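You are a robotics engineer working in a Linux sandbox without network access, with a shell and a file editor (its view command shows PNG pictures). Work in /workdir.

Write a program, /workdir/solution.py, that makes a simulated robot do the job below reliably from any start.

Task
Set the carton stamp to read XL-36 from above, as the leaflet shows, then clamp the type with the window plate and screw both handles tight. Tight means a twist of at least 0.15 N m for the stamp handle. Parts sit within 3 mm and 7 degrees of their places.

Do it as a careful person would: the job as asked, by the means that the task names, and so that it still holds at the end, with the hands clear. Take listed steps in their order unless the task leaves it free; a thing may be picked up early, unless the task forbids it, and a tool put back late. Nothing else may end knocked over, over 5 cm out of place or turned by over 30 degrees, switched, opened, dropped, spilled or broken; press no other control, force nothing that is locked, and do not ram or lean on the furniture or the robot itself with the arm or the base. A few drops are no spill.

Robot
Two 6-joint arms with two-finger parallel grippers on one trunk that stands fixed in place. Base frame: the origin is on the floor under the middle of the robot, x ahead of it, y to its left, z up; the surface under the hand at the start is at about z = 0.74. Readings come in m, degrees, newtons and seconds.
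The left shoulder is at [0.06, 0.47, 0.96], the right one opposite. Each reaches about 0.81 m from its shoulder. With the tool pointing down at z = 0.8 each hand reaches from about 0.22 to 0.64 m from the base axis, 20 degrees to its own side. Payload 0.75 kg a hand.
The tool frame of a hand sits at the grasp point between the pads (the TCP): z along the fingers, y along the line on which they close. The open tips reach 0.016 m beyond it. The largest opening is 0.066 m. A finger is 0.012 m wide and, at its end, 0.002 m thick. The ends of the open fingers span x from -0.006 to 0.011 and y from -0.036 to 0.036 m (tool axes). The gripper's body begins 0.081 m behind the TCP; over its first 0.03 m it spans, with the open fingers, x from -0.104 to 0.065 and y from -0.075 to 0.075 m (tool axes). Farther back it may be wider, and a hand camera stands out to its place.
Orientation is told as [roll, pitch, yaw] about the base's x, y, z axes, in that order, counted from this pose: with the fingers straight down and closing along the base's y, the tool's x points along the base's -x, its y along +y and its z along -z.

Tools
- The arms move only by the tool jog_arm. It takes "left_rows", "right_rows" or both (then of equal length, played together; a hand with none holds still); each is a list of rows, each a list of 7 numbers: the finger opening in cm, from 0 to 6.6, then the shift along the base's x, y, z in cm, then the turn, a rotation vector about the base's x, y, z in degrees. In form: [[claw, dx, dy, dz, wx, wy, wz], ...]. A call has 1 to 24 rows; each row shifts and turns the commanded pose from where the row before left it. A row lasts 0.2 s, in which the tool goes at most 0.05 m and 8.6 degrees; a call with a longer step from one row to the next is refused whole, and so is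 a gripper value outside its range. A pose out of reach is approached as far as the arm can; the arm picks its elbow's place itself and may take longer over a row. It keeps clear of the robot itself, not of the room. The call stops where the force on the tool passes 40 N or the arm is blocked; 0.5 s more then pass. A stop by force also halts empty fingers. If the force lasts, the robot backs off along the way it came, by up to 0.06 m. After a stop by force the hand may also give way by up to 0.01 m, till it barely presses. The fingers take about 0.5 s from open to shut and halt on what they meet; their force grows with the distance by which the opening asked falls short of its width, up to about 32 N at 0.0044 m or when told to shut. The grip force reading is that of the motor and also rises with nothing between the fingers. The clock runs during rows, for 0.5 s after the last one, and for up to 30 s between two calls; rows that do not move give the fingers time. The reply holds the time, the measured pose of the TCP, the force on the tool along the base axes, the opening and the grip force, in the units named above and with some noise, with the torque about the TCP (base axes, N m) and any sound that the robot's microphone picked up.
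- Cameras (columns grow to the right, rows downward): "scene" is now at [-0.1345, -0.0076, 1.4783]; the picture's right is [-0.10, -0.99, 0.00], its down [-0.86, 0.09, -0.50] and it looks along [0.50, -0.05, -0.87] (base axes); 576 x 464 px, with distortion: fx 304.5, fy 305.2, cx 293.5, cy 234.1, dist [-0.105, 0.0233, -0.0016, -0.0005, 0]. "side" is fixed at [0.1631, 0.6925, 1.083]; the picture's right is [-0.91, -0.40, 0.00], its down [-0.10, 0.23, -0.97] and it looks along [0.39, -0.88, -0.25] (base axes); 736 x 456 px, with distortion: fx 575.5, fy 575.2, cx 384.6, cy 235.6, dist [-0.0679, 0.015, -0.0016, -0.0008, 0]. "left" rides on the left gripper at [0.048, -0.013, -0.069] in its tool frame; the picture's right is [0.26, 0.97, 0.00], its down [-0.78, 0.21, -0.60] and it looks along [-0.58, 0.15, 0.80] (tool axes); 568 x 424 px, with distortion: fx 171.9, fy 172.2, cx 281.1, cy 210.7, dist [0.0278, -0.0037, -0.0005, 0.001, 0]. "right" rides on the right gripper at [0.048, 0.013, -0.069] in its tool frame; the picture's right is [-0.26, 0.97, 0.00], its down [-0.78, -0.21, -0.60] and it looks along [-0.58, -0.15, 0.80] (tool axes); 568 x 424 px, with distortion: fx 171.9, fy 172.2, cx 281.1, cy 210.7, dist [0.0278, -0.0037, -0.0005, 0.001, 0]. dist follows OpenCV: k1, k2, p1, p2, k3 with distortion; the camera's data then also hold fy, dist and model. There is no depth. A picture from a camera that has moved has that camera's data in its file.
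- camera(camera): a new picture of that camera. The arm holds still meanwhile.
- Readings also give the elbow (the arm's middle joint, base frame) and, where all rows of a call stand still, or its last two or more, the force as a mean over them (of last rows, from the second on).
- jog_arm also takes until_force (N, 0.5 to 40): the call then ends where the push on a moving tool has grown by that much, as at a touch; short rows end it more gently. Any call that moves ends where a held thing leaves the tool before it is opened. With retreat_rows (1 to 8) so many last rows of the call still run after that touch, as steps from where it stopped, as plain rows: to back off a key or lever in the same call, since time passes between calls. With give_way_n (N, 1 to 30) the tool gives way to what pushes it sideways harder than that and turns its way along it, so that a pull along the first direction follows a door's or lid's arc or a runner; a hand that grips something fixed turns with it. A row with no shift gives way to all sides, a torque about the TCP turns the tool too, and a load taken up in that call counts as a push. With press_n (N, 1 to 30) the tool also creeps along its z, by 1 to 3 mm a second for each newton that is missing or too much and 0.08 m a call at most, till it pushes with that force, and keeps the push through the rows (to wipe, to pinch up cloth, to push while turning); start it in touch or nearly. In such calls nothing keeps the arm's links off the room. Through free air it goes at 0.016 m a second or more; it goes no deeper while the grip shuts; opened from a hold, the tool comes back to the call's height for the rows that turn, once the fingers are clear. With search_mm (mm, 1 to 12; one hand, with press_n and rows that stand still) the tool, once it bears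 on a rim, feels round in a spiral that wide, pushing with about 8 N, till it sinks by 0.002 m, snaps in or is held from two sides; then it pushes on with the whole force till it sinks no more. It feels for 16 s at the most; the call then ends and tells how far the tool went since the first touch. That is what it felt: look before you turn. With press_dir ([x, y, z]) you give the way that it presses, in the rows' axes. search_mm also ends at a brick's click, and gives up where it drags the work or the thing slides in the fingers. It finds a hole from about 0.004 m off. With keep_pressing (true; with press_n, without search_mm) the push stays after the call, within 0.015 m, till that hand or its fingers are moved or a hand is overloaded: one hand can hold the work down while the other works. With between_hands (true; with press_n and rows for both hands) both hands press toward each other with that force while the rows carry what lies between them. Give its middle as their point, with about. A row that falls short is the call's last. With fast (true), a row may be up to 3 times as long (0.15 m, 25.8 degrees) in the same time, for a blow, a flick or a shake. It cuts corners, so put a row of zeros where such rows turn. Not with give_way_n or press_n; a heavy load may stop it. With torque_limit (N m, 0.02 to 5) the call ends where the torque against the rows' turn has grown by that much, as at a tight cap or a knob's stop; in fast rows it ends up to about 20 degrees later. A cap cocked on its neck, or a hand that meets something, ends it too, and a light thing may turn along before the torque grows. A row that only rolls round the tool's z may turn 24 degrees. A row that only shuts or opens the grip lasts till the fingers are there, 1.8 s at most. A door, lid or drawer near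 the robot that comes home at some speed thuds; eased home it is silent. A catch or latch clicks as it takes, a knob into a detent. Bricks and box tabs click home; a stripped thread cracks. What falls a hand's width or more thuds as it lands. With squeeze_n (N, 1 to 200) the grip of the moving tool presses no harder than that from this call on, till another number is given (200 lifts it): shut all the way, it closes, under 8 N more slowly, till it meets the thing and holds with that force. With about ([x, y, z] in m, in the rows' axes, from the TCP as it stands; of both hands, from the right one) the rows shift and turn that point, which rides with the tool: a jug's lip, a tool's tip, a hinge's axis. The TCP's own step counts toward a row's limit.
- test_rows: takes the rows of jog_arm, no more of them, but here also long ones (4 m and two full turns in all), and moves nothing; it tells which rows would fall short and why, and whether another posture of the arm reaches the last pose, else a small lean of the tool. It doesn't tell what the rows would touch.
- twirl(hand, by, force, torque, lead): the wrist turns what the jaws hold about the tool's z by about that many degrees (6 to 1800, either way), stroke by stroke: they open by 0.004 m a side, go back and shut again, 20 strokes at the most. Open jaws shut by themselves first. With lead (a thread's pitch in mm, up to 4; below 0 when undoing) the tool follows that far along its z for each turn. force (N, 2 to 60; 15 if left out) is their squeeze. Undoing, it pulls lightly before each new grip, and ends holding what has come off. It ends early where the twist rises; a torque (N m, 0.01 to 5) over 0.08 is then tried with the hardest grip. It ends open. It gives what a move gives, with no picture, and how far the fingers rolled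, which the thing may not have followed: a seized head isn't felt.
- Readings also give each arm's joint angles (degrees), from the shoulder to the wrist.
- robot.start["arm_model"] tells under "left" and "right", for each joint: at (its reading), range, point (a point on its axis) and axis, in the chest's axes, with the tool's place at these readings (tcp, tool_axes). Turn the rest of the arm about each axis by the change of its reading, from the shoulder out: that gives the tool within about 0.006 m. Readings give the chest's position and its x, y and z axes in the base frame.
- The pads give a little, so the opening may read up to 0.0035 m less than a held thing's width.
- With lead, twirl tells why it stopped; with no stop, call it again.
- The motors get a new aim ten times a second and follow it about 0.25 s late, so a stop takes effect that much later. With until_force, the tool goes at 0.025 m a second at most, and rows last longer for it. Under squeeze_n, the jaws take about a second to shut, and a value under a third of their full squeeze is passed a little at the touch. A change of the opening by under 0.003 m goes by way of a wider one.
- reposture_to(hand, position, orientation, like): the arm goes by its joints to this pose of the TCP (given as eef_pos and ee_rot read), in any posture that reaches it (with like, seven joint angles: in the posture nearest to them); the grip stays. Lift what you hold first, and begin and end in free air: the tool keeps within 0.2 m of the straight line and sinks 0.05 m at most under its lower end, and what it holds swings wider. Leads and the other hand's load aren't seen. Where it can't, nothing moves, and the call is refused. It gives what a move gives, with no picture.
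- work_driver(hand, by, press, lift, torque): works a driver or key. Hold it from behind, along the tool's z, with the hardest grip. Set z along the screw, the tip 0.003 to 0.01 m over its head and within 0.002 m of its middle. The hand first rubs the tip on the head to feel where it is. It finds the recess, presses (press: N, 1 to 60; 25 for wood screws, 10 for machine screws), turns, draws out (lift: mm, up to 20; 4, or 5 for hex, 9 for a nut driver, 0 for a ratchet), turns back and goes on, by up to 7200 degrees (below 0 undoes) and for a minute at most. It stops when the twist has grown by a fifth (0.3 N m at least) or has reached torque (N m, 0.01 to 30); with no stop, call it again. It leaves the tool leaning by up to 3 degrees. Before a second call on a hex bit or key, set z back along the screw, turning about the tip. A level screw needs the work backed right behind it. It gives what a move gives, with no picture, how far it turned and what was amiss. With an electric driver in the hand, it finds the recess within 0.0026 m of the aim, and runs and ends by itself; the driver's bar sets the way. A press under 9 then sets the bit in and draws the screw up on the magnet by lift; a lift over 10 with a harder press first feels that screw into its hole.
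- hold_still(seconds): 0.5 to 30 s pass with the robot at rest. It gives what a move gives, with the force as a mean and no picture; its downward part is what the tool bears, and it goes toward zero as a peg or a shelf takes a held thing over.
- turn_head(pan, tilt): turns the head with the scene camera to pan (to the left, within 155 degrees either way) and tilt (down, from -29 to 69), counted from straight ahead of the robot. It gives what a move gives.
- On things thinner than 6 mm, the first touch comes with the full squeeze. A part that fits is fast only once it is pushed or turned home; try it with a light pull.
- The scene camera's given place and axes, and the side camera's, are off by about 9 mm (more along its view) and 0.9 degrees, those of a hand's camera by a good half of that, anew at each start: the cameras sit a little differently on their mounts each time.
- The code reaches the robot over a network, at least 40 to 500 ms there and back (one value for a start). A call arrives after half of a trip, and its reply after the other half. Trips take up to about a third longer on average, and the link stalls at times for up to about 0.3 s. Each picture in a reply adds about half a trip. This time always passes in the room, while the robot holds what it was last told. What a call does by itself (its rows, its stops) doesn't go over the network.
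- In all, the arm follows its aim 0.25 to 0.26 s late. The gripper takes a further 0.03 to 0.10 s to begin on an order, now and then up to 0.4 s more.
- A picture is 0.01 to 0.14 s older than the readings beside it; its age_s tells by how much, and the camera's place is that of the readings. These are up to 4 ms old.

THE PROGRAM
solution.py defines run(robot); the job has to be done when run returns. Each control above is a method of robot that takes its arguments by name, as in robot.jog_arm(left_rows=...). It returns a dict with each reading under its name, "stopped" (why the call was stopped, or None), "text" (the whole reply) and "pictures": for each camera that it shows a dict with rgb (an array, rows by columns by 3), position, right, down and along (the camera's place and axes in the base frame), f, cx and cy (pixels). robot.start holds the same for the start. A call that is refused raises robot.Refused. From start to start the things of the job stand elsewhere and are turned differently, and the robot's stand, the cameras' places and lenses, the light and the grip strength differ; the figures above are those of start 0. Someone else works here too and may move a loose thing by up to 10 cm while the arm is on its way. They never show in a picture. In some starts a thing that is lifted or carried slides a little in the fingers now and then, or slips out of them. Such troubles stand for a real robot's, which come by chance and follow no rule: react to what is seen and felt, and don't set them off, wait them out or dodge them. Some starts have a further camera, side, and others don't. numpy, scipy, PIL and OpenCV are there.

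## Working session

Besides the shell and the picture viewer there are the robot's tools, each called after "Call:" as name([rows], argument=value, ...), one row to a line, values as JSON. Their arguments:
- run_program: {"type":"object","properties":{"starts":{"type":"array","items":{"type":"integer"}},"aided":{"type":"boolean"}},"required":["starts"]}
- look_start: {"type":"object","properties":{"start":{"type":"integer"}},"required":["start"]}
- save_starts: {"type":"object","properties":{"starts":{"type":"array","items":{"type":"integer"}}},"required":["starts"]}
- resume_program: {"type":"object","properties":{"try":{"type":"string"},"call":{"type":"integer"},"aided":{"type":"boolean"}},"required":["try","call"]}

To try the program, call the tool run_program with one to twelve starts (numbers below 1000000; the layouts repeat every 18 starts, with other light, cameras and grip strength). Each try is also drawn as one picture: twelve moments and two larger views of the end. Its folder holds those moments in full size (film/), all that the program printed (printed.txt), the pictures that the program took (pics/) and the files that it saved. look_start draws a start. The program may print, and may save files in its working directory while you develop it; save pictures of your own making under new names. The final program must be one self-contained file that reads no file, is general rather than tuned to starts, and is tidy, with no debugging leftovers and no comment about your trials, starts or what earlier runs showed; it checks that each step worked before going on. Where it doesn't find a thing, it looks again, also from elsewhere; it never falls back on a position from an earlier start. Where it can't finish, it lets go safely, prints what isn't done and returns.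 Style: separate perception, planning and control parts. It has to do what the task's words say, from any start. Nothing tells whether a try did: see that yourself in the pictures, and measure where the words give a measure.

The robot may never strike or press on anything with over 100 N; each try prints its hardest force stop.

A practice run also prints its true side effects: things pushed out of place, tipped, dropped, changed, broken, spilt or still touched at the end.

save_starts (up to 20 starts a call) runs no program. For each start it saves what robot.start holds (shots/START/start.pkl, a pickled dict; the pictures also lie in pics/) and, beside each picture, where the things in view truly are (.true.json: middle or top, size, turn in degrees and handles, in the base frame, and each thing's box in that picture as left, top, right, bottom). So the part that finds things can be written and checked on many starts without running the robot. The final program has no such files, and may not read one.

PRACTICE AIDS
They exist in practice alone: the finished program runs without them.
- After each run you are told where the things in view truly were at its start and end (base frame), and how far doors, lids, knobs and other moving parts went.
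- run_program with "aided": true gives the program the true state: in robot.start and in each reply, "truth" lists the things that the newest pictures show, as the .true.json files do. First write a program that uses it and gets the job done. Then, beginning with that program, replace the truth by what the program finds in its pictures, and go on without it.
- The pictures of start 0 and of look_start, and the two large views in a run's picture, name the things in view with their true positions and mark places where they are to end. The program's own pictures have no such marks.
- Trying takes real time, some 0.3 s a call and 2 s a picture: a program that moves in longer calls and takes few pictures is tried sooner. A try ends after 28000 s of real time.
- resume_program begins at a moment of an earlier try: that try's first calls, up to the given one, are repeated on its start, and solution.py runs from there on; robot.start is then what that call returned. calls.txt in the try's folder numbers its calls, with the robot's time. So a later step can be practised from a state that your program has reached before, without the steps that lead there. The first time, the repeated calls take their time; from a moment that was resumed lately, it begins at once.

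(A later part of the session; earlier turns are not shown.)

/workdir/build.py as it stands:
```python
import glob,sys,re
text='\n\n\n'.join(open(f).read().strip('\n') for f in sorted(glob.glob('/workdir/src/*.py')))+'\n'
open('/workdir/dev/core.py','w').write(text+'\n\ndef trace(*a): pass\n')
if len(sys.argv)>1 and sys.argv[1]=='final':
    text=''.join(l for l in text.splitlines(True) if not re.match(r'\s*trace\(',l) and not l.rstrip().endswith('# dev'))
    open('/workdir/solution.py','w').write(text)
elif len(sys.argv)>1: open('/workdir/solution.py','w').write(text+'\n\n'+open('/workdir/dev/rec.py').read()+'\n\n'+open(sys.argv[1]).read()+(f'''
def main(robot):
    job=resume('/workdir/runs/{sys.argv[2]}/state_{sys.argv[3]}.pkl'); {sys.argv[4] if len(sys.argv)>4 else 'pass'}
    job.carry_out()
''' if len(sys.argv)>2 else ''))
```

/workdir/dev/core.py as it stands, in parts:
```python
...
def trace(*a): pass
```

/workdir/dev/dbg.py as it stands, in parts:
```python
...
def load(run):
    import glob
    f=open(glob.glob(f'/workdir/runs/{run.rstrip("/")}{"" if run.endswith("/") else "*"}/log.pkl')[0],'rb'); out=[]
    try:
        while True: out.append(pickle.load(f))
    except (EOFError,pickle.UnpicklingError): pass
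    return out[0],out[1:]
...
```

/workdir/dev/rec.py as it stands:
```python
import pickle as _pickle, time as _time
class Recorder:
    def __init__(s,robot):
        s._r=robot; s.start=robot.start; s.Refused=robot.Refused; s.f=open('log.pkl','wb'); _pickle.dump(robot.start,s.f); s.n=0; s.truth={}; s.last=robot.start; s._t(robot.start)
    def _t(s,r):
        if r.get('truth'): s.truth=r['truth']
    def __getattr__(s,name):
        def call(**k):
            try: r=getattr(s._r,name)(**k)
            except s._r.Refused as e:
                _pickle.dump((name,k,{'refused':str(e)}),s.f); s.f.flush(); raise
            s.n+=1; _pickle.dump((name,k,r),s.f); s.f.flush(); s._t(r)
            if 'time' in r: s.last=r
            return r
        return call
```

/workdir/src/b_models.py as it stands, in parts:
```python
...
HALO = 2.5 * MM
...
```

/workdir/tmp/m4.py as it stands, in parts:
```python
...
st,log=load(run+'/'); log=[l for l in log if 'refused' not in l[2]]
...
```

```bash
cd /workdir && cat src/e_motion.py src/f_planner.py
```

```text
# ======================================================================================
# Planning: reach, clearance, viewpoints and routes
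# ======================================================================================

LOWEST_JOINTS = np.array([-120, -60, 28, -165, 12, -168]) * DEG
HIGHEST_JOINTS = np.array([120, 69, 150, 165, 123, 168]) * DEG
TRAVEL_HEIGHT = 66 * MM
DOWN = spin(Y, np.pi)


def leaning(azimuth, tilt, roll):
    """The tool pointing down with its wrist leaning to the azimuth; roll 0 puts its camera low."""
    return spin(Z, azimuth + np.pi) @ spin(Y, -tilt) @ DOWN @ spin(Z, roll)


def strain(joints):
    """How awkward postures are: 0 when easy, 1 at a joint's limit, infinite beyond."""
    room = np.minimum(joints - LOWEST_JOINTS, HIGHEST_JOINTS - joints)
    easy = np.array([10, 8, 18, 20, 15, 15]) * DEG
    return np.where(room.min(-1) < 0, np.inf, (np.clip(1 - room / easy, 0, 1) ** 2).max(-1))


def passable(path):
    """Whether the postures keep near the joints' limits and follow each other without a leap."""
    beyond = np.maximum(LOWEST_JOINTS - path, path - HIGHEST_JOINTS)
    return (beyond < np.maximum(beyond[0], 0) + 6 * DEG).all() and (abs(np.diff(path, axis=0)) < 40 * DEG).all()


def effort(start, joints):
    """Roughly the seconds that it takes to go from one posture to others."""
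    return (abs(joints - start) * (3.5, 3.5, 2, 1.6, 1.6, 1.6)).max(-1)


def nearby(solids, points, margin):
    """The solids that may come within the margin of the points."""
    corners = np.array(list(itertools.product(*zip(points.min(0), points.max(0)))))
    heights = corners @ solids[..., :3].reshape(-1, 3).T + solids[..., 3].ravel()
    return solids[heights.min(0).reshape(solids.shape[:2]).max(-1) < margin]


def clearance(solids, points, margins=0.0, enough=0.025):
    """The smallest gap between the solids and points with margins round them."""
    margins, smallest = np.broadcast_to(margins, len(points)), enough
    low = points[:, 2] < TRAVEL_HEIGHT
    for chosen in (low, ~low):
        near = nearby(solids, points[chosen], enough) if chosen.any() else ()
        if len(near):
            smallest = min(smallest, (distances(near, points[chosen]).min(-1) - margins[chosen]).min())
    return smallest


def viewpoint(arm, solids, target, distance, sideways=None):
    """A tool pose from which the hand's camera sees the target well; or None.

    The camera looks down at it or, given a level direction, aslant from that side.
    """
    azimuths, tilts, rolls, ranges = np.array(list(itertools.product(
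        np.arange(0, 360, 20) * DEG, np.arange(5, 66, 12) * DEG, np.arange(0, 360, 30) * DEG,
        distance * np.array([1, 1.25, 1.6])))).T
    tools = leaning(azimuths, tilts, rolls)
    sight = tools[:, :3, :3] @ unit(np.array([-0.12, -0.05 * arm.chain.sign, 1]))
    tools[:, :3, 3] = target - sight * ranges[:, None] - tools[:, :3, :3] @ arm.calibration.mount[:3, 3]
    joints = arm.calibration.joints(tools)
    wanted = -Z if sideways is None else -unit(sideways + Z)
    costs = (3 * strain(joints) + 0.5 * effort(arm.joints, joints) + 25 * (1 - sight @ wanted)
             + 8 * (ranges / distance - 1))
    skin = arm.hand.skin(WIDEST_OPENING)
    for index in np.argsort(costs)[:300]:
        points = carry(tools[index], skin)
        if (np.isfinite(costs[index]) and points[:, 2].min() > TRAVEL_HEIGHT - 6 * MM
                and clearance(solids, points) > 0.02):
            return tools[index]
    return None


def straight(arm, start, goal, point=np.zeros(3)):
    """Postures that take a point of the tool along a line while the tool turns evenly."""
    pivot = carry(start, point)
    step = gap(goal, start, pivot)
    count = 2 + int(max(np.linalg.norm(step[:3]) / (5 * MM), np.linalg.norm(step[3:]) / (2 * DEG)))
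    return arm.calibration.joints(np.array([nudge(start, share * step, pivot)
                                            for share in np.linspace(0, 1, count)]))


def lifting(arm, goal):
    """Postures straight up to a goal, as nearly as the joints' limits allow."""
    return np.clip(straight(arm, arm.tool, goal), np.minimum(LOWEST_JOINTS - 4 * DEG, arm.joints),
                   np.maximum(HIGHEST_JOINTS + 2 * DEG, arm.joints))


def hovering(arm, site, tool, load=NO_POINTS):
    """The tool pose, raised until the hand and its load can travel: over the stamp and all loose parts."""
    points = carry(tool, np.vstack([arm.hand.skin(0), arm.hand.skin(WIDEST_OPENING), load]))
    lift, stamp = max(TRAVEL_HEIGHT - points[:, 2].min(), 0), screens_of(site.seated)
    while clearance(stamp, points + lift * Z) < 14 * MM:
        lift += 4 * MM
    return shift(lift * Z) @ tool


def route(arm, site, goal, load):
    """Postures that lift the hand and its load (points in the tool frame), cross over, go down."""
    skin, solids = np.vstack([arm.hand.skin(0), arm.hand.skin(WIDEST_OPENING), load]), site.solids()

    def raised(joints, height):
        tools = arm.calibration.tool(joints)
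        lowest = carry(tools, skin)[..., 2].min(-1)
        lifted = arm.calibration.joints(shift(np.maximum(height - lowest, 0)[..., None] * Z) @ tools)
        return np.clip(joints + wrap(lifted - joints), LOWEST_JOINTS - 4 * DEG, HIGHEST_JOINTS + 2 * DEG)

    start = lifting(arm, hovering(arm, site, arm.tool, load))[-1]
    end = arm.calibration.joints(hovering(arm, site, goal, load))
    for height, drawn_in in itertools.product(TRAVEL_HEIGHT + np.array([0, 0.045, 0.09]), (0, 1, 2)):
        first, last = raised(start, height), raised(end, height)
        shares = np.linspace(0, 1, 6 + int(8 * effort(first, last)))[:, None]
        bow = drawn_in * np.sin(np.pi * shares) * np.array([0, -14, 18, 0, 0, 0]) * DEG
        across = raised(first + shares * (last - first) + bow, height)
        gaps = [clearance(solids, carry(tool, skin)) for tool in arm.calibration.tool(across)]
        if min(gaps) >= min(12 * MM, gaps[0] - MM, gaps[-1] - MM):
            return np.vstack([straight(arm, arm.tool, arm.calibration.tool(first)), across,
                              straight(arm, arm.calibration.tool(last), goal)])
    raise Trouble(f"no clear way for the {arm.name} hand")


def paced(chain, path, speed):
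    """One posture to a row along the path, with a gentle start and stop."""
    if not passable(path):
        raise Trouble("a move is out of the arm's reach")
    tools = chain.tool(path)
    shifts = np.linalg.norm(np.diff(tools[:, :3, 3], axis=0), axis=1)
    turns = Rotation.from_matrix(tools[1:, :3, :3] @ np.swapaxes(tools[:-1, :3, :3], 1, 2)).magnitude()
    progress = np.r_[0, np.cumsum(np.maximum(shifts / (0.2 * speed), turns / (7.6 * DEG)) + 1e-9)]
    count = int(np.ceil(progress[-1] + 0.9))
    paces = np.minimum(np.minimum(np.arange(count), np.arange(count)[::-1]) * 0.5 + 0.5, 1)
    marks = np.cumsum(paces) / paces.sum() * progress[-1]
    return np.array([np.interp(marks, progress, joint) for joint in path.T]).T
# ======================================================================================
# Planning: grasps, regrasps and turning strokes
# ======================================================================================

STEEPEST_TILT = 63 * DEG
FINGER_ROOM = 10 * MM
SLEWS = np.array([0, 10, -10, 20, -20, 30, -30, 40, -40, 55, -55, 70, -70, 85, -85]) * DEG


class Move:
    """One pick and place. The grasp is the tool's pose in the frame of the part."""

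    def __init__(self, arm, grasp, width, source, target, square, final):
        self.arm, self.grasp, self.width = arm, grasp, width
        self.source, self.target, self.square, self.final = source, target, square, final


def grasps_of(shape):
    """Tool poses all round each grip of a shape, in its frame, and the width held in each."""
    grasps, widths, angles = [], [], np.arange(0, 360, 5) * DEG
    for (axis, point, width, overreach), sign in itertools.product(shape.grips, (1, -1)):
        across, square = np.roll(axis, -1), np.eye(4)
        square[:3, :3] = np.c_[across, sign * axis, np.cross(across, sign * axis)]
        grasps.append(shift(point) @ spin(axis, angles) @ square @ shift(overreach * Z - Hand.TIP))
        widths.append(np.full(len(angles), width))
    return np.concatenate(grasps), np.concatenate(widths)


def tightness(room):
    return np.where(room > 0.3 * MM, 2 * (1 - np.minimum(room / (8 * MM), 1)) ** 2, np.inf)


def ground_room(hand, tools):
    """How far the hand keeps above the board and the table."""
    extremes = carry(tools, hand.skin(0)[hand.extremes] * (1, 0, 1))
    return (extremes[..., 2] - BOARD.ground(extremes) - hand.margins[hand.extremes]).min(-1)


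def reach_costs(arm, poses, grasps, skew=4 * DEG):
    """How awkward each grasp is for an arm with the part in each pose; infinite if it can't be."""
    ups = poses[:, 2, :3]
    usable = (ups @ grasps[:, :3, 2].T < -np.cos(STEEPEST_TILT)) & (abs(ups @ grasps[:, :3, 1].T) < np.sin(skew))
    rows, columns = np.nonzero(usable)
    tools = poses[rows] @ grasps[columns]
    tilts = np.arccos(np.clip(-tools[:, 2, 2], -1, 1))
    costs = np.full(usable.shape, np.inf)
    costs[rows, columns] = (4 * strain(arm.calibration.joints(tools)) + tightness(ground_room(arm.hand, tools))
                            + (tilts / (48 * DEG)) ** 3 + 0.3 * abs(tools[:, 2, 1]) / skew)
    return costs


def crowding(arm, solids, tool, opening):
    """The cost of having the hand this close to the solids, beyond that of the ground's nearness."""
    room = clearance(solids, carry(tool, arm.hand.skin(opening)), arm.hand.margins, 8 * MM)
    return max(tightness(room) - min(tightness(ground_room(arm.hand, tool)), 2), 0)


def blindness(shape, lowness):
    """The cost of a poor view of a held part: a type shows its sign from above, a handle its foot from the side.

    The lowness is the sine of the hand's tilt towards its camera.
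    """
    if shape is HANDLE:
        return np.where(lowness > 0.2, 5 * np.maximum(0.45 - lowness, 0), np.inf)
    return 1.5 * (lowness > 0) * (shape is not PLATE)


def span(part, tool):
    """How far the fingers must be apart to pass a part."""
    return 2 * abs(carry(invert(tool) @ part.pose, part.shape.corners)[:, 1]).max()


def resting_places(part, others, turns):
    """Poses with each of the turns, at all yaws, on the free spots in front of the stamp."""
    spots = np.mgrid[-0.26:-0.05:0.038, -0.24:0.3:0.045, 0:1].reshape(3, -1).T
    spots[:, 2] = BOARD.ground(spots)
    radius = np.linalg.norm(part.shape.corners - part.shape.centre, axis=1).max() + 14 * MM
    rim = spin(Z, np.arange(12) * 30 * DEG)[:, :3, 0] * radius
    patch = np.vstack([0 * Z, rim / 2, rim]) + 5 * MM * Z
    spots = [spot for spot in spots
             if (BOARD.ground(spot + patch) == spot[2]).all() and clearance(others, spot + patch) > 4 * MM]
    return np.array([shift(spot) @ spin(Z, yaw) @ part.shape.resting(turn, 0 * Z) for spot in spots
                     for turn in turns for yaw in np.arange(0, 360, 15) * DEG]).reshape(-1, 4, 4)


class Transfer:
    """Finds the cheapest chain of picks and places that takes a part to its goal.

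    Without a goal the part is just put somewhere else. Only a part that stands goes to its goal.
    """

    def __init__(self, arms, site, part, goal, avoided=()):
        self.arms, self.part, self.others = arms, part, site.solids(without=part)
        shape = part.shape
        self.grasps, self.widths = grasps_of(shape)
        if part.stands and shape is HANDLE:
            sources, slews = part.pose @ spin(Z, shape.turns), 0 * shape.turns
        else:
            slews = SLEWS[:1 if shape is PLATE else None]
            sources = [nudge(part.pose, np.r_[0 * Z, slew * Z], part.centre) for slew in slews]
        turns = [np.eye(4)] if part.stands else [np.eye(4), turn_of(part.pose)]
        stops = resting_places(part, self.others, turns)
        goals = np.zeros((0, 4, 4)) if goal is None else goal @ spin(Z, shape.turns)
        self.poses = np.concatenate([sources, stops, goals])
        self.kinds = np.repeat(["source", "stop", "goal"], [len(sources), len(stops), len(goals)])
        self.costs = np.hstack([reach_costs(arm, self.poses, self.grasps) for arm in arms])
        self.costs[:len(sources)] += abs(slews[:, None]) / (4 * DEG)
        self.ready = self.poses[:, 2, 2] > np.cos(12 * DEG)
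        self.ready[:len(sources)] &= slews == 0
        for arm, tool in avoided:
            miss = self.poses[:len(sources), None, :3, :3] @ self.grasps[:, :3, :3] - tool[:3, :3]
            self.costs[:len(sources)] += 4 * np.hstack([(other is arm) & (np.linalg.norm(miss, axis=(2, 3)) < 0.4)
                                                        for other in arms])
        places = self.poses[:, :3, 3]
        away = np.linalg.norm(places - part.centre, axis=1)
        if goal is None:
            self.ends = np.where((self.kinds == "stop") & (away > 0.08), 4 * away, np.inf)
        else:
            self.ends = np.where(self.kinds == "goal", 0, np.inf)
            lowness = -(goals[:, None, 2, :3] @ self.grasps[:, :3, 0].T)[:, 0]
            self.costs[self.kinds == "goal"] += np.tile(blindness(shape, lowness), len(arms))
            away += np.linalg.norm(places - goal[:3, 3], axis=1)
        self.tolls = np.where(self.kinds == "stop", 3 + 4 * away, np.where(self.kinds == "goal", 0, np.inf))
        self.checked = np.zeros(self.costs.shape, bool)

    def _chain(self):
        """The (pose, action, next pose) steps that are cheapest by the costs known so far."""
        remaining, ready, stages = self.ends, self.ready.astype(int), []
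        for _ in range(1 if np.isfinite(self.ends[self.kinds == "stop"]).any() else 4):
            arrivals = self.costs + (remaining + self.tolls)[:, None]
            targets = np.array([arrivals[self.kinds != "goal"].argmin(0), arrivals.argmin(0)])
            totals = self.costs + arrivals[targets, np.arange(targets.shape[1])][ready]
            stages.append((totals.argmin(1), targets))
            remaining = np.minimum(totals.min(1), self.ends)
        pose = remaining[self.kinds == "source"].argmin()
        chain = []
        while np.isfinite(remaining[pose]) and not np.isfinite(self.ends[pose]):
            actions, targets = stages.pop()
            chain.append((pose, actions[pose], targets[ready[pose], actions[pose]]))
            pose = chain[-1][2]
        return chain

    def _check(self, pose, action):
        arm, index = self.arms[action // len(self.grasps)], action % len(self.grasps)
        tool, width = self.poses[pose] @ self.grasps[index], self.widths[index]
        solids, spanned = self.others, width
        if self.part.shape is PLATE:
            solids = np.concatenate([solids, placed(PLATE.bulk, self.poses[pose])])
        elif self.kinds[pose] == "source":
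            spanned = span(self.part, tool)
        self.costs[pose, action] += crowding(arm, solids, tool, spanned + FINGER_ROOM)
        if self.kinds[pose] == "goal":
            self.costs[pose, action] += min(crowding(arm, self.others, tool, width - 3 * MM), 6)
        self.checked[pose, action] = True

    def first_move(self):
        """The first move of the cheapest chain that is clear of everything; or None."""
        for _ in range(300):
            chain = self._chain()
            if not chain:
                return None
            touched = [(pose, action) for source, action, target in chain for pose in (source, target)]
            if all(self.checked[entry] for entry in touched):
                source, action, target = chain[0]
                index = action % len(self.grasps)
                self.found = chain  # dev
                return Move(self.arms[action // len(self.grasps)], self.grasps[index], self.widths[index],
                            self.poses[source], self.poses[target], self.ready[source], self.kinds[target] == "goal")
            for pose in {pose for pose, _ in touched}:
                for action in np.flatnonzero(np.isfinite(self.costs[pose]) & ~self.checked[pose]):
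                    self._check(pose, action)
        return None


def plan_move(arms, site, part, goal, avoided):
    """The part to move next and its move: towards the goal, or else a neighbour out of the way."""
    neighbours = sorted((other for other in site.loose if other is not part and other.shape not in SPARES
                         and np.linalg.norm(other.centre - part.centre) < 0.08),
                        key=lambda other: np.linalg.norm(other.centre - part.centre))
    for moved, place in [(part, goal)] + [(other, None) for other in neighbours]:
        move = Transfer(arms, site, moved, place, avoided).first_move()
        if move:
            return moved, move
    part.inspected = part.visited = False
    raise Trouble(f"the {part.shape.name} is out of reach")


def plan_put_down(arm, site, part, grasp, width):
    """A free place where a held part can be set down, standing if that can be; or None."""
    others = site.solids()
    poses = resting_places(part, others, part.shape.rests)
    if not len(poses):
        return None
    costs = (reach_costs(arm, poses, grasp[None], 20 * DEG)[:, 0] + 3 * (poses[:, 2, 2] < 0.9)
             + 4 * np.linalg.norm(poses[:, :3, 3] - part.centre, axis=1))
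    for index in np.argsort(costs)[:200]:
        if costs[index] + crowding(arm, others, poses[index] @ grasp, width + FINGER_ROOM) < np.inf:
            return poses[index]
    return None


def plan_stroke(arms, site, handle):
    """The arm, the first grasp and the angle of the longest easy clockwise stroke on a handle."""
    others, turns = site.solids(without=handle), spin(Z, -np.arange(144) * 5 * DEG)
    grasps = grasps_of(HANDLE)[0]
    grasps = grasps[grasps[:, 2, 2] < -np.cos(41 * DEG)]
    strokes = []
    for arm in arms:
        for grasp, costs in zip(grasps, reach_costs(arm, handle.pose @ turns, grasps).T):
            tools = handle.pose @ turns @ grasp
            easy = [cost < 2.2 and crowding(arm, others, tool, 2 * BULB_RADIUS + FINGER_ROOM) < 0.5
                    for cost, tool in zip(costs[:72], tools)] * 2
            smooth = abs(np.diff(arm.calibration.joints(tools), axis=0)).max(1) < 13 * DEG
            first = 0
            for last in range(143):
                if not easy[last]:
                    first = last + 1
                elif not (smooth[last] and easy[last + 1]):
                    strokes.append((min(last - first, 50) * (2 - grasp[2, 2]) - costs[first:last + 1].mean(),
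                                    arm, turns[first:last + 1] @ grasp))
                    first = last + 1
    _, arm, stroke = max(strokes, key=lambda stroke: stroke[0], default=(0, None, ()))
    if len(stroke) < 7:
        raise Trouble("a handle cannot be turned")
    return arm, stroke[0], (len(stroke) - 1) * 5 * DEG
```

```bash
cd /workdir
python build.py dev/t.py && python -c "import ast;ast.parse(open('solution.py').read())"
```

```text
(no output)
```

Call:
run_program(starts=[1,5,4,6,9,10,11,12], aided=true)

```text
start 1: the program ran to its end; ended at 1273 s after 626 calls; force stops 0; side effects: none; picture: runs/027_start1/film.png
truly, at the start (base frame, m): letter x type middle [0.4, -0.032, 0.767], turned 131.0 degrees; letter l type middle [0.647, 0.207, 0.756], turned -127.0 degrees; dash type middle [0.389, -0.121, 0.767], turned -47.0 degrees; figure three type middle [0.46, 0.225, 0.756], turned -32.0 degrees; figure six type middle [0.409, 0.173, 0.767], turned 100.0 degrees; window plate middle [0.64, -0.14, 0.763], turned -90.0 degrees; stamp handle middle [0.577, -0.222, 0.775], turned 111.0 degrees; stamp handle middle [0.292, -0.239, 0.755], turned -16.0 degrees; stamp frame middle [0.52, -0.07, 0.775], turned -90.0 degrees; stamp board middle [0.54, -0.07, 0.75], turned -90.0 degrees; figure two type middle [0.455, 0.07, 0.767], turned -90.0 degrees; figure four type middle [0.535, 0.07, 0.767], turned -90.0 degrees; letter m type middle [0.615, 0.07, 0.767], turned -90.0 degrees
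truly, at the end (base frame, m): letter x type middle [0.522, -0.034, 0.767], turned -91.0 degrees; letter l type middle [0.522, -0.054, 0.767], turned -91.0 degrees; dash type middle [0.521, -0.069, 0.767], turned 89.0 degrees; figure three type middle [0.521, -0.085, 0.767], turned -91.0 degrees; figure six type middle [0.521, -0.105, 0.767], turned -91.0 degrees; window plate middle [0.522, -0.07, 0.785], turned -91.0 degrees; stamp handle middle [0.522, 0.0, 0.812], turned 72.0 degrees; stamp handle middle [0.52, -0.14, 0.812], turned 93.0 degrees
calls 626 sim 1273.4 real 1661 mishaps ['mishap something keeps the fingers from a handle']

start 5: the program ran to its end; ended at 1246 s after 620 calls; force stops 0; side effects: none; picture: runs/027_start5/film.png
truly, at the start (base frame, m): letter x type middle [0.427, -0.112, 0.767], turned -63.0 degrees; letter l type middle [0.47, 0.242, 0.756], turned -50.0 degrees; dash type middle [0.467, -0.316, 0.746], turned 37.0 degrees; figure three type middle [0.397, 0.138, 0.767], turned -105.0 degrees; figure six type middle [0.41, 0.058, 0.767], turned 68.0 degrees; window plate middle [0.64, -0.09, 0.763], turned -90.0 degrees; stamp handle middle [0.539, -0.255, 0.775], turned 134.0 degrees; stamp handle middle [0.365, -0.121, 0.764], turned 25.0 degrees; figure two type middle [0.455, 0.12, 0.767], turned -90.0 degrees; stamp frame middle [0.52, -0.02, 0.775], turned -90.0 degrees; figure four type middle [0.535, 0.12, 0.767], turned -90.0 degrees; stamp board middle [0.54, -0.02, 0.75], turned -90.0 degrees; letter m type middle [0.615, 0.12, 0.767], turned -90.0 degrees
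truly, at the end (base frame, m): letter x type middle [0.522, 0.016, 0.767], turned 88.0 degrees; letter l type middle [0.522, -0.004, 0.767], turned -92.0 degrees; dash type middle [0.521, -0.019, 0.767], turned -92.0 degrees; figure three type middle [0.521, -0.035, 0.767], turned -92.0 degrees; figure six type middle [0.52, -0.055, 0.767], turned -92.0 degrees; window plate middle [0.522, -0.02, 0.785], turned -92.0 degrees; stamp handle middle [0.523, 0.05, 0.812], turned 162.0 degrees; stamp handle middle [0.518, -0.09, 0.812], turned -12.0 degrees; figure two type middle [0.456, 0.12, 0.767], turned -90.0 degrees
calls 620 sim 1245.5 real 1605 mishaps ['mishap the L is out of reach']

start 4: the program ran to its end; ended at 1288 s after 625 calls; force stops 0; side effects: none; picture: runs/027_start4/film.png
truly, at the start (base frame, m): letter x type middle [0.421, -0.261, 0.767], turned -139.0 degrees; letter l type middle [0.42, -0.081, 0.767], turned 45.0 degrees; dash type middle [0.528, -0.182, 0.767], turned 112.0 degrees; figure three type middle [0.361, 0.217, 0.756], turned -159.0 degrees; figure six type middle [0.414, 0.047, 0.767], turned -83.0 degrees; window plate middle [0.64, -0.09, 0.763], turned -90.0 degrees; stamp handle middle [0.483, -0.309, 0.764], turned -154.0 degrees; stamp handle middle [0.63, -0.253, 0.775], turned -160.0 degrees; figure two type middle [0.455, 0.12, 0.767], turned -90.0 degrees; stamp frame middle [0.52, -0.02, 0.775], turned -90.0 degrees; figure four type middle [0.535, 0.12, 0.767], turned -90.0 degrees; stamp board middle [0.54, -0.02, 0.75], turned -90.0 degrees; letter m type middle [0.615, 0.12, 0.767], turned -90.0 degrees
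truly, at the end (base frame, m): letter x type middle [0.522, 0.015, 0.767], turned 89.0 degrees; letter l type middle [0.521, -0.005, 0.767], turned -91.0 degrees; dash type middle [0.521, -0.02, 0.767], turned 89.0 degrees; figure three type middle [0.521, -0.036, 0.767], turned -91.0 degrees; figure six type middle [0.521, -0.056, 0.767], turned -91.0 degrees; window plate middle [0.522, -0.021, 0.785], turned -91.0 degrees; stamp handle middle [0.52, -0.09, 0.812], turned 73.0 degrees; stamp handle middle [0.522, 0.05, 0.812], turned 80.0 degrees; figure two type middle [0.456, 0.121, 0.767], turned -90.0 degrees
calls 625 sim 1288.4 real 1685 mishaps ['mishap the handle sits badly in the fingers']

start 6: the program ran to its end; ended at 1204 s after 579 calls; force stops 0; side effects: none; picture: runs/027_start6/film.png
truly, at the start (base frame, m): letter x type middle [0.582, -0.024, 0.767], turned 140.0 degrees; letter l type middle [0.591, 0.275, 0.756], turned -175.0 degrees; dash type middle [0.495, -0.28, 0.756], turned -93.0 degrees; figure three type middle [0.366, 0.222, 0.756], turned 89.0 degrees; figure six type middle [0.403, 0.096, 0.767], turned 35.0 degrees; window plate middle [0.64, -0.09, 0.763], turned -90.0 degrees; stamp handle middle [0.399, -0.054, 0.775], turned -159.0 degrees; stamp handle middle [0.362, -0.238, 0.764], turned -4.0 degrees; stamp frame middle [0.52, -0.02, 0.775], turned -90.0 degrees; stamp board middle [0.54, -0.02, 0.75], turned -90.0 degrees; figure two type middle [0.455, 0.12, 0.767], turned -90.0 degrees; figure four type middle [0.535, 0.12, 0.767], turned -90.0 degrees; letter m type middle [0.615, 0.12, 0.767], turned -90.0 degrees
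truly, at the end (base frame, m): letter x type middle [0.521, 0.018, 0.767], turned 88.0 degrees; letter l type middle [0.52, -0.002, 0.767], turned -92.0 degrees; dash type middle [0.52, -0.018, 0.767], turned -92.0 degrees; figure three type middle [0.519, -0.034, 0.767], turned -92.0 degrees; figure six type middle [0.518, -0.053, 0.767], turned -92.0 degrees; window plate middle [0.52, -0.018, 0.785], turned -92.0 degrees; stamp handle middle [0.522, 0.052, 0.812], turned 147.0 degrees; stamp handle middle [0.517, -0.088, 0.812], turned 139.0 degrees; figure two type middle [0.456, 0.121, 0.767], turned -90.0 degrees
calls 579 sim 1204.2 real 1603 mishaps ['mishap something keeps the fingers from the plate', 'mishap the right hand does not get to its place']

start 9: the program ran to its end; ended at 1345 s after 596 calls; force stops 0; side effects: none; picture: runs/027_start9/film.png
truly, at the start (base frame, m): letter x type middle [0.502, -0.18, 0.767], turned -14.0 degrees; letter l type middle [0.641, 0.053, 0.767], turned -176.0 degrees; dash type middle [0.444, -0.284, 0.756], turned -158.0 degrees; figure three type middle [0.552, 0.223, 0.767], turned -147.0 degrees; figure six type middle [0.405, 0.245, 0.756], turned 157.0 degrees; window plate middle [0.64, -0.09, 0.763], turned -90.0 degrees; stamp handle middle [0.389, -0.098, 0.775], turned 121.0 degrees; stamp handle middle [0.426, -0.177, 0.775], turned -32.0 degrees; figure two type middle [0.455, 0.12, 0.767], turned -90.0 degrees; figure four type middle [0.535, 0.12, 0.767], turned -90.0 degrees; stamp frame middle [0.52, -0.02, 0.775], turned -90.0 degrees; stamp board middle [0.54, -0.02, 0.75], turned -90.0 degrees; letter m type middle [0.615, 0.12, 0.767], turned -90.0 degrees
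truly, at the end (base frame, m): letter x type middle [0.519, 0.018, 0.767], turned 89.0 degrees; letter l type middle [0.519, -0.002, 0.767], turned -91.0 degrees; dash type middle [0.518, -0.018, 0.767], turned 89.0 degrees; figure three type middle [0.518, -0.034, 0.767], turned -91.0 degrees; figure six type middle [0.518, -0.054, 0.767], turned -91.0 degrees; window plate middle [0.519, -0.018, 0.785], turned -91.0 degrees; stamp handle middle [0.517, -0.089, 0.812], turned -86.0 degrees; stamp handle middle [0.519, 0.051, 0.812], turned 120.0 degrees; figure two type middle [0.456, 0.12, 0.767], turned -90.0 degrees
calls 596 sim 1344.7 real 1606 mishaps []

start 10: the program ran to its end; ended at 977 s after 477 calls; force stops 0; side effects: none; picture: runs/027_start10/film.png
truly, at the start (base frame, m): letter x type middle [0.39, -0.16, 0.767], turned 85.0 degrees; letter l type middle [0.456, 0.272, 0.749], turned 22.0 degrees; dash type middle [0.62, 0.051, 0.767], turned -6.0 degrees; figure three type middle [0.458, 0.026, 0.767], turned -47.0 degrees; figure six type middle [0.421, -0.079, 0.767], turned -62.0 degrees; window plate middle [0.64, -0.09, 0.763], turned -90.0 degrees; stamp handle middle [0.472, -0.316, 0.764], turned -30.0 degrees; stamp handle middle [0.574, -0.291, 0.764], turned 68.0 degrees; figure two type middle [0.455, 0.12, 0.767], turned -90.0 degrees; figure four type middle [0.535, 0.12, 0.767], turned -90.0 degrees; stamp frame middle [0.52, -0.02, 0.775], turned -90.0 degrees; stamp board middle [0.54, -0.02, 0.75], turned -90.0 degrees; letter m type middle [0.615, 0.12, 0.767], turned -90.0 degrees
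truly, at the end (base frame, m): letter x type middle [0.522, 0.022, 0.767], turned 91.0 degrees; letter l type middle [0.523, 0.002, 0.767], turned -89.0 degrees; dash type middle [0.523, -0.014, 0.767], turned -89.0 degrees; figure three type middle [0.523, -0.03, 0.767], turned -89.0 degrees; figure six type middle [0.524, -0.049, 0.767], turned -89.0 degrees; window plate middle [0.523, -0.013, 0.785], turned -89.0 degrees; stamp handle middle [0.521, 0.056, 0.813], turned 26.0 degrees; stamp handle middle [0.411, -0.097, 0.766], turned -87.0 degrees; figure two type middle [0.456, 0.119, 0.767], turned -90.0 degrees
Stopped because a handle slips from the fingers. Not done: running the right handle down; turning the right handle snug; turning the left handle snug; turning the left handle tight; turning the right handle tight.
calls 477 sim 977.1 real 1092 mishaps ['mishap something keeps the fingers from a handle', 'mishap a handle slips from the fingers', 'mishap a handle slips from the fingers', 'mishap a handle slips from the fingers', 'mishap a handle slips from the fingers', 'mishap a handle slips from the fingers', 'mishap a handle slips from the fingers', 'mishap a handle slips from the fingers', 'mishap a handle slips from the fingers']

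start 11: the program ran to its end; ended at 1370 s after 609 calls; force stops 0; side effects: none; picture: runs/027_start11/film.png
truly, at the start (base frame, m): letter x type middle [0.481, -0.25, 0.767], turned 61.0 degrees; letter l type middle [0.471, 0.216, 0.767], turned 72.0 degrees; dash type middle [0.365, 0.069, 0.756], turned -93.0 degrees; figure three type middle [0.557, 0.222, 0.767], turned -68.0 degrees; figure six type middle [0.412, 0.172, 0.767], turned -136.0 degrees; window plate middle [0.64, -0.09, 0.763], turned -90.0 degrees; stamp handle middle [0.366, -0.217, 0.764], turned -6.0 degrees; stamp handle middle [0.427, -0.061, 0.775], turned 157.0 degrees; figure two type middle [0.455, 0.12, 0.767], turned -90.0 degrees; figure four type middle [0.535, 0.12, 0.767], turned -90.0 degrees; stamp frame middle [0.52, -0.02, 0.775], turned -90.0 degrees; stamp board middle [0.54, -0.02, 0.75], turned -90.0 degrees; letter m type middle [0.615, 0.12, 0.767], turned -90.0 degrees
truly, at the end (base frame, m): letter x type middle [0.52, 0.018, 0.767], turned -91.0 degrees; letter l type middle [0.52, -0.002, 0.767], turned -91.0 degrees; dash type middle [0.52, -0.017, 0.767], turned -91.0 degrees; figure three type middle [0.52, -0.033, 0.767], turned -91.0 degrees; figure six type middle [0.52, -0.053, 0.767], turned -91.0 degrees; window plate middle [0.52, -0.018, 0.785], turned -91.0 degrees; stamp handle middle [0.521, 0.052, 0.812], turned -167.0 degrees; stamp handle middle [0.519, -0.088, 0.812], turned -109.0 degrees; figure two type middle [0.456, 0.121, 0.767], turned -90.0 degrees
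calls 609 sim 1369.9 real 1675 mishaps []

start 12: the program ran to its end; ended at 1310 s after 592 calls; force stops 0; side effects: none; picture: runs/027_start12/film.png
truly, at the start (base frame, m): letter x type middle [0.365, -0.121, 0.756], turned 149.0 degrees; letter l type middle [0.449, -0.04, 0.767], turned 103.0 degrees; dash type middle [0.555, -0.14, 0.767], turned -139.0 degrees; figure three type middle [0.383, 0.061, 0.767], turned 178.0 degrees; figure six type middle [0.442, 0.249, 0.756], turned 93.0 degrees; window plate middle [0.64, -0.09, 0.763], turned -90.0 degrees; stamp handle middle [0.425, 0.01, 0.775], turned 78.0 degrees; stamp handle middle [0.582, -0.382, 0.755], turned 28.0 degrees; figure two type middle [0.455, 0.12, 0.767], turned -90.0 degrees; stamp frame middle [0.52, -0.02, 0.775], turned -90.0 degrees; figure four type middle [0.535, 0.12, 0.767], turned -90.0 degrees; stamp board middle [0.54, -0.02, 0.75], turned -90.0 degrees; letter m type middle [0.615, 0.12, 0.767], turned -90.0 degrees
truly, at the end (base frame, m): letter x type middle [0.522, 0.016, 0.767], turned 88.0 degrees; letter l type middle [0.521, -0.004, 0.767], turned -92.0 degrees; dash type middle [0.521, -0.019, 0.767], turned -92.0 degrees; figure three type middle [0.521, -0.035, 0.767], turned -92.0 degrees; figure six type middle [0.52, -0.055, 0.767], turned -92.0 degrees; window plate middle [0.521, -0.02, 0.785], turned -92.0 degrees; stamp handle middle [0.523, 0.05, 0.812], turned 20.0 degrees; stamp handle middle [0.519, -0.09, 0.812], turned 150.0 degrees; figure two type middle [0.455, 0.12, 0.767], turned -90.0 degrees
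calls 592 sim 1309.3 real 1592 mishaps []
```

```bash
cd /workdir && ls runs | tail -9 && grep -n "fitting the left" runs/027_start10/trace.txt; awk '/fitting the right/{f=1} f' runs/027_start10/trace.txt | cut -c1-150 | head -120
```

```text
026_start8
027_start1
027_start10
027_start11
027_start12
027_start4
027_start5
027_start6
027_start9
173: 227   452 step fitting the left handle
 250   491 step fitting the right handle
 252   495 look 63 r True [ 0.5  0.2 -0.3  0.1  0.   0. ]
 252   495 move handle right True [  54.2 -271.3   13.8] True [  0.1 -69.9  43. ]
 254   498 frame 0.73/16 0.73/16 [ 0.4  0.3 -0.3]
 254   498 look 64 r True [ 0.5 -0.2 -0.7  0.1 -0.   0.1]
 257   505 at grasp [-0.7  0.7  1.   0.2  0.1  0. ]
 258   506 gripped 29.8 32.0
 261   512 frame 0.75/49 0.86/57 [ 0.2  0.6 -0.2]
 261   512 look 65 r True [-0.3 -0.3 -0.1 -0.  -0.   0. ]
 261   512 held handle 0.91/43 0.91/43 [-0.2  0.  -0.3 -0.   0.7  0. ] False
 263   514 frame 0.83/49 0.92/54 [ 0.3  0.5 -0.2]
 263   514 look 66 r True [-0.1 -0.2 -0.  -0.  -0.  -0. ]
 263   514 held handle 0.87/41 0.87/41 [-0.2  0.1 -0.   0.3  0.6 -0.1] False
 271   528 aligned [ 0.5  0.2 -1.9 -0.1 -1.2 -1.8]
 272   530 lowered [-0.6 -0.5 -6.3 -0.2  0.2  0.2]
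 273   530 frame 0.82/35 0.89/38 [ 0.2  0.8 -0.1]
 273   530 look 67 r True [-0.1 -0.1 -0.2 -0.  -0.1  0. ]
 273   530 held handle 0.80/37 0.80/37 [-0.3 -0.   0.2 -0.2  0.   0.1] False
 273   530 foot -6.4
 274   532 handle down [ 0.3  0.  -0.6  0.3 -0.1  0. ]
 278   536 frame 0.91/37 0.98/40 [ 0.2  0.5 -0.2]
 278   536 look 68 r True [-0.  -0.1 -0.2 -0.1 -0.1 -0. ]
 278   536 seated handle 0.81/55 [-0.2 -0.1 -0.1  0.1  0.3  0. ]
 278   536 step running the left handle down
 281   546 frame 0.88/91 0.94/98 [ 0.2  0.2 -0.1]
 281   546 look 69 l True [-0.3  0.4 -0.3  0.  -0.  -0.1]
 285   558 turn 135.3 z 42.62 twist -0.05 30.2 
 288   564 frame 0.60/56 0.92/83 [-0.2  0.5 -0.2]
 288   564 look 70 l True [-0.1  0.2 -0.2  0.  -0.  -0.1]
 291   573 turn 135.2 z 42.25 twist -0.11 30.2 
 294   580 frame 0.88/86 0.92/89 [ 0.2 -0.1 -0. ]
 294   580 look 71 l True [-0.4  0.5 -0.3  0.  -0.1 -0.1]
 297   589 turn 136.3 z 41.87 twist -0.09 30.2 
 300   595 frame 0.37/35 0.93/93 [ 0.8  0.  -0.5]
 300   595 look 72 l True [-0.3  0.2 -0.1  0.  -0.1 -0. ]
 302   602 turn 135.9 z 41.49 twist -0.07 30.5 
 305   608 frame 0.37/35 0.93/90 [ 1.6  0.5 -0.8]
 305   608 look 73 l True [-0.2  0.2 -0.1  0.  -0.  -0.1]
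 308   618 turn 135.2 z 41.12 twist -0.07 30.0 
 311   625 frame 0.71/68 0.91/88 [-0.5  0.1 -0. ]
 311   625 look 74 l True [-0.1  0.1  0.   0.  -0.  -0. ]
 314   636 turn 135.9 z 40.74 twist -0.17 30.5 
 317   642 frame 0.49/43 0.93/83 [ 0.6  0.3 -0.1]
 317   642 look 75 l True [-0.2  0.4 -0.2  0.  -0.   0. ]
 320   654 turn 135.1 z 40.36 twist 0.03 30.0 
 323   660 frame 0.63/59 0.94/88 [ 0.3 -0.  -0.2]
 323   660 look 76 l True [-0.1  0.4  0.   0.  -0.  -0. ]
 327   670 turn 135.3 z 39.99 twist -0.14 30.5 
 330   677 frame 0.77/74 0.93/88 [0.1 0.3 0.3]
 330   677 look 77 l True [-0.1  0.3 -0.1  0.  -0.  -0. ]
 335   692 turn 136.4 z 39.61 twist -0.14 30.0 
 338   698 frame 0.06/5 0.96/79 [-0.4  1.9  0.6]
 338   698 look 78 l True [-0.4  0.2 -0.2  0.  -0.  -0. ]
 341   709 turn 135.8 z 39.23 twist -0.12 30.7 
 344   715 frame 0.51/39 0.92/73 [ 0.4  0.2 -0.4]
 344   715 look 79 l True [-0.   0.3 -0.   0.  -0.   0. ]
 348   725 turn 135.6 z 38.86 twist -0.09 29.8 
 351   732 frame 0.89/69 0.93/70 [0.3 0.3 0.3]
 351   732 look 80 l True [-0.1  0.1 -0.   0.   0.   0. ]
 353   739 turn 135.5 z 38.48 twist -0.14 30.7 
 356   745 frame 0.86/64 0.89/66 [0.4 0.4 0.3]
 356   745 look 81 l True [-0.4  0.  -0.2  0.  -0.   0. ]
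 359   753 turn 62.9 z 38.30 twist 0.06 29.8 stopped in row 11 (left hand): the torque grew by the amount asked; the commanded pose is now the measure
 360   755 turn 7.1 z 38.28 twist -0.17 29.8 
 361   756 turn 7.1 z 38.26 twist -0.26 29.8 
 362   760 turn 58.1 z 38.10 twist -0.05 29.8 
 365   766 frame 0.36/29 0.93/76 [0.5 0.6 0.6]
 365   766 look 82 l True [-0.4  0.1  0.2  0.  -0.   0. ]
 368   775 turn 135.8 z 37.73 twist -0.00 30.7 
 373   784 drawn [-4.4 -2.8  0. ] [ 0.3 -3.2 -0. ]
 377   792 frame 0.04/3 0.97/66 [-0.3  3.   0.5]
 377   792 look 83 l True [-0.4  0.4  0.1  0.  -0.  -0. ]
 382   807 turn 136.3 z 37.35 twist -0.10 29.8 
 387   815 drawn [-0.1 -4.8  0. ] [-0.6 -4.3  0. ]
 390   820 step running the right handle down
 394   830 frame 0.27/42 0.83/126 [1.3 2.2 0.2]
 394   830 look 84 r True [-1.2 -1.1 -0.1 -0.   0.2 -0.1]
 400   841 mishap something keeps the fingers from a handle
 404   847 frame 0.80/133 0.91/153 [-0.3 -0.2 -0. ]
 404   847 look 85 r True [-0.7 -0.3 -0.3  0.   0.1  0. ]
 408   858 turn 159.0 z 42.56 twist -0.03 29.8 
 411   864 drawn [-3.1 -5.  -0. ] [-0.1 -0.3 -0. ]
 416   873 frame 0.12/19 0.47/60 [ 1.4 14.   2.3]
 416   873 look 86 r True [ 0.8  0.4 -0.1  0.1  0.2  0.1]
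 420   879 mishap a handle slips from the fingers
 424   885 frame 0.22/31 0.57/84 [2.4 6.7 1.9]
 424   885 look 87 r True [-1.  -0.1 -0.2  0.   0.1 -0.1]
 426   890 mishap a handle slips from the fingers
 430   895 frame 0.26/35 0.55/79 [2.  9.1 2.2]
 430   895 look 88 r True [-0.7  0.1 -0.1  0.   0.1 -0.1]
 434   903 mishap a handle slips from the fingers
 438   908 frame 0.27/37 0.53/77 [2.4 6.4 2. ]
 438   908 look 89 r True [-0.8 -0.1  0.   0.   0.1 -0.1]
 441   914 mishap a handle slips from the fingers
 445   920 frame 0.28/39 0.58/83 [2.5 6.5 2. ]
 445   920 look 90 r True [-1.1 -0.1 -0.   0.   0.1 -0.1]
 450   929 mishap a handle slips from the fingers
 454   934 frame 0.22/31 0.55/81 [2.5 6.7 1.9]
 454   934 look 91 r True [-1.1 -0.4 -0.2  0.   0.1 -0.1]
 457   940 mishap a handle slips from the fingers
 461   946 frame 0.28/39 0.59/84 [2.4 6.3 2. ]
 461   946 look 92 r True [-0.7 -0.  -0.   0.   0.1 -0.1]
 468   959 mishap a handle slips from the fingers
 472   964 frame 0.28/38 0.51/71 [2.6 3.3 1.8]
 472   964 look 93 r True [-0.7  0.2 -0.2  0.   0.1 -0.1]
 474   969 mishap a handle slips from the fingers
```

View /workdir/runs/027_start10/film.png

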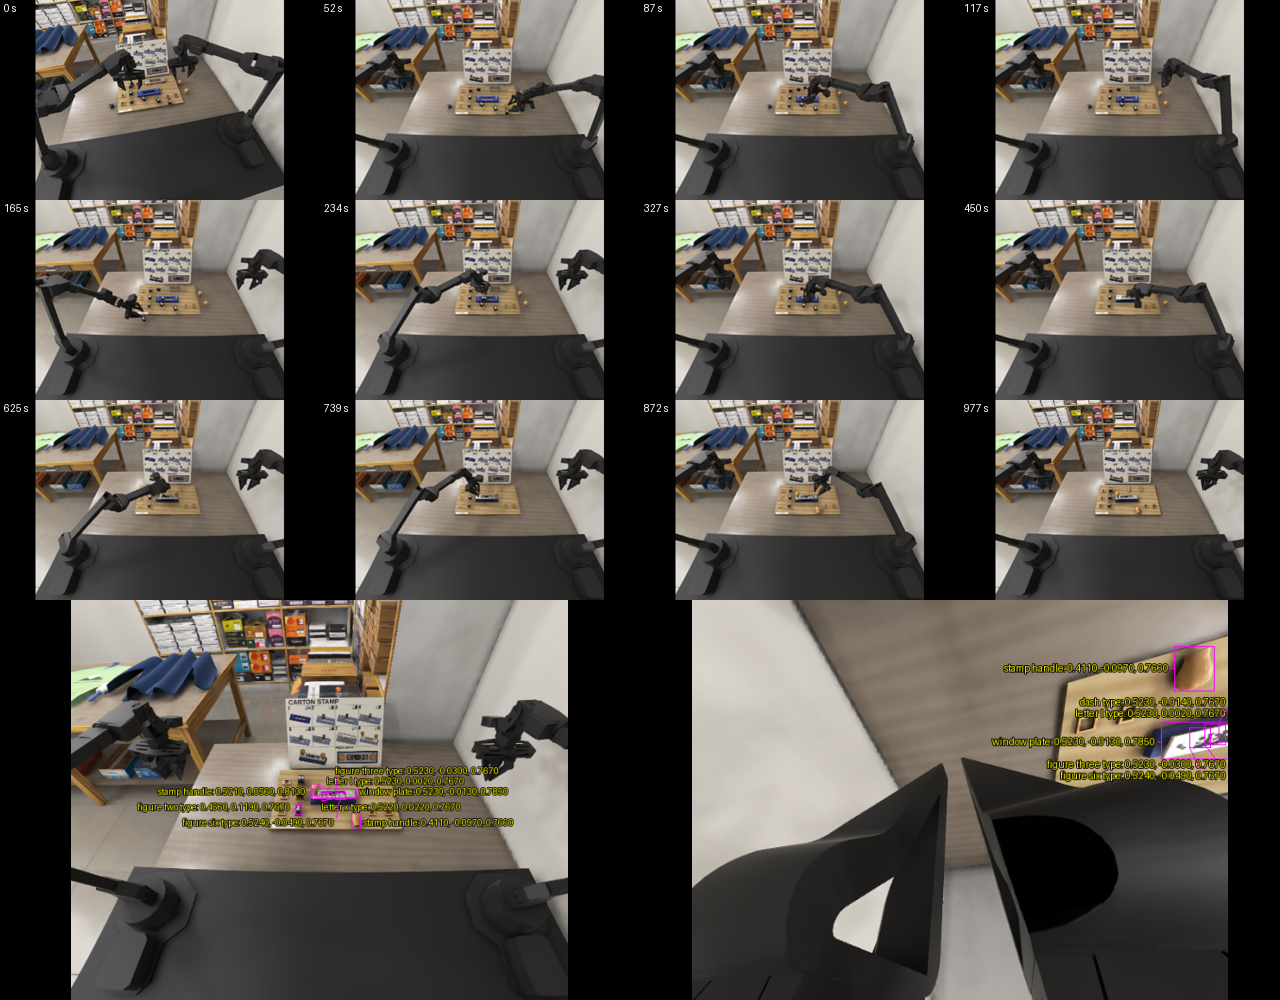

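```bash
cd /workdir && cat dev/rec.py; cat tmp/m4.py; cat tmp/t1.py; cat > tmp/w1.py <<'E'
import sys,glob; sys.path.insert(0,'/workdir/dev')
from dbg import *
np.set_printoptions(precision=1)
# true frame pose over time
for d in sorted(glob.glob(f'/workdir/runs/{sys.argv[1]}*')):
    r=d.split('/')[-1]; st,log=load(r+'/'); y0=[t for t in st['truth'] if t['name']=='stamp board'][0]['centre'][1]
    steps=[(int(l.split()[0]),l.split(None,3)[3].strip()) for l in open(d+'/trace.txt') if ' step ' in l]; out=[]
    log=[l for l in log if 'refused' not in l[2]]
    def at(n):
        for i in range(min(n,len(log))-1,0,-1):
            t=[t for t in log[i][2].get('truth',[]) if t['name']=='stamp frame']
            if t and log[i][0]=='camera': t=t[0]; return np.array([(t['centre'][0]-.52)*1e3,(t['centre'][1]-y0)*1e3,t['yaw']+90])
    print(r[4:],*[f"{at(n+5)}" for n,s in steps if s.startswith(('fitting the l','running','turning'))],at(9999))
E
python tmp/w1.py 027
```

```text
import pickle as _pickle, time as _time
class Recorder:
    def __init__(s,robot):
        s._r=robot; s.start=robot.start; s.Refused=robot.Refused; s.f=open('log.pkl','wb'); _pickle.dump(robot.start,s.f); s.n=0; s.truth={}; s.last=robot.start; s._t(robot.start)
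    def _t(s,r):
        if r.get('truth'): s.truth=r['truth']
    def __getattr__(s,name):
        def call(**k):
            try: r=getattr(s._r,name)(**k)
            except s._r.Refused as e:
                _pickle.dump((name,k,{'refused':str(e)}),s.f); s.f.flush(); raise
            s.n+=1; _pickle.dump((name,k,r),s.f); s.f.flush(); s._t(r)
            if 'time' in r: s.last=r
            return r
        return call
import sys; sys.path.insert(0,'/workdir/dev')
from dbg import *
np.set_printoptions(precision=1)
run,n0,n1=sys.argv[1],int(sys.argv[2]),int(sys.argv[3]); show_from=int(sys.argv[4]) if len(sys.argv)>4 else n0
job=state(run,n0); cell=job.cell; arms={a.name:a for a in cell.arms}
st,log=load(run+'/'); log=[l for l in log if 'refused' not in l[2]]
for i in range(n0+1,n1+1):
    n,k,r=log[i-1]
    if n=='reposture_to':
        a=arms[k['hand']]; T=shift(k['position']); T[:3,:3]=Rotation.from_euler('xyz',k['orientation'],degrees=True).as_matrix(); a.command=T@DOWN
    if n!='jog_arm':
        if i>=show_from: print(i,n)
        continue
    h='left' if 'left_rows' in k else 'right'; a=arms[h]
    for row in k[h+'_rows']: a.command=nudge(a.command,np.array(row[1:])*spreads(10,1))
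    q=np.delete(r[h+'_joint angles'],2)*DEG; c=a.chain.joints(invert(a.shoulder)@a.command)
    if i>=show_from: print(i,h[0],len(k[h+'_rows']),'cmd',c/DEG,'read-cmd',(q-c)/DEG,'tool',a.calibration.tool(q)[:3,3]/MM,'F',np.array(r[h+'_ft_force']).round(0),(r['stopped'] or '')[:40])
import sys,glob; sys.path.insert(0,'/workdir/dev')
from dbg import *
run=sys.argv[1]; st,log=load(run+'/'); log=[l for l in log if 'refused' not in l[2]]
L=[l.split() for l in open(f'/workdir/runs/{run}/trace.txt')]; on=False
for l in L:
    if len(l)<3: continue
    if l[2]=='step':
        on=on or 'snug' in l
        if on: print('\n',l[5],l[7],end=': ')
    if on and l[2] in('turn','look'):
        r=log[int(l[0])-1][2]; T=r.get('truth') or []
        H=sorted([t for t in T if t['name']=='stamp handle'],key=lambda t:-t['centre'][1]); F=[t for t in T if t['name']=='stamp frame']
        if l[2]=='turn': print(l[7],end=' ')
        elif F: print('[',*['%.0f'%((t['yaw']-F[0]['yaw'])%360) for t in H],'F%.0f'%(F[0]['yaw']+90),']',end=' ')
T=log[-1][2].get('truth'); print([(t['name'][:9],t['yaw']) for t in T if 'stamp' in t['name']])
start1 [0. 0. 0.] [0. 0. 0.] [3. 4. 1.] [ 1.  0. -2.] [ 1.  0. -2.] [ 0.  0. -2.] [ 0.  0. -2.] [ 0.  0. -2.]
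start10 [0. 0. 0.] [0. 0. 0.] [3. 6. 1.] [3. 6. 1.]
start11 [0. 0. 0.] [-1.  0.  1.] [3. 4. 0.] [ 3.  0. -1.] [ 1.  0. -2.] [-1.  2. -1.] [-1.  2. -1.] [-1.  2. -1.]
start12 [0. 0. 0.] [0. 1. 0.] [1. 0. 0.] [1. 0. 0.] [ 1. -1.  0.] [1. 0. 0.] [ 2.  0. -1.] [ 2.  0. -1.]
start4 [0. 0. 0.] [0. 0. 0.] [ 1. -1.  0.] [ 1. -2. -1.] [ 1. -2. -1.] [ 2. -3. -2.] [ 1.  0. -1.] [ 1.  0. -1.]
start5 [0. 0. 0.] [1. 0. 0.] [ 2. -1.  0.] [ 1. -1.  0.] [ 1.  0. -1.] [ 2.  0. -2.] [ 1.  1. -1.] [ 1.  1. -1.]
start6 [0. 0. 0.] [0. 0. 0.] [1. 0. 0.] [ 1.  0. -2.] [ 1.  0. -2.] [ 0.  1. -1.] [ 0.  1. -1.] [ 0.  1. -1.]
start9 [0. 0. 0.] [0. 0. 0.] [1. 3. 3.] [-1.  1.  1.] [-2.  1.  1.] [-1.  2.  0.] [-1.  2.  0.] [-1.  2.  0.]
```

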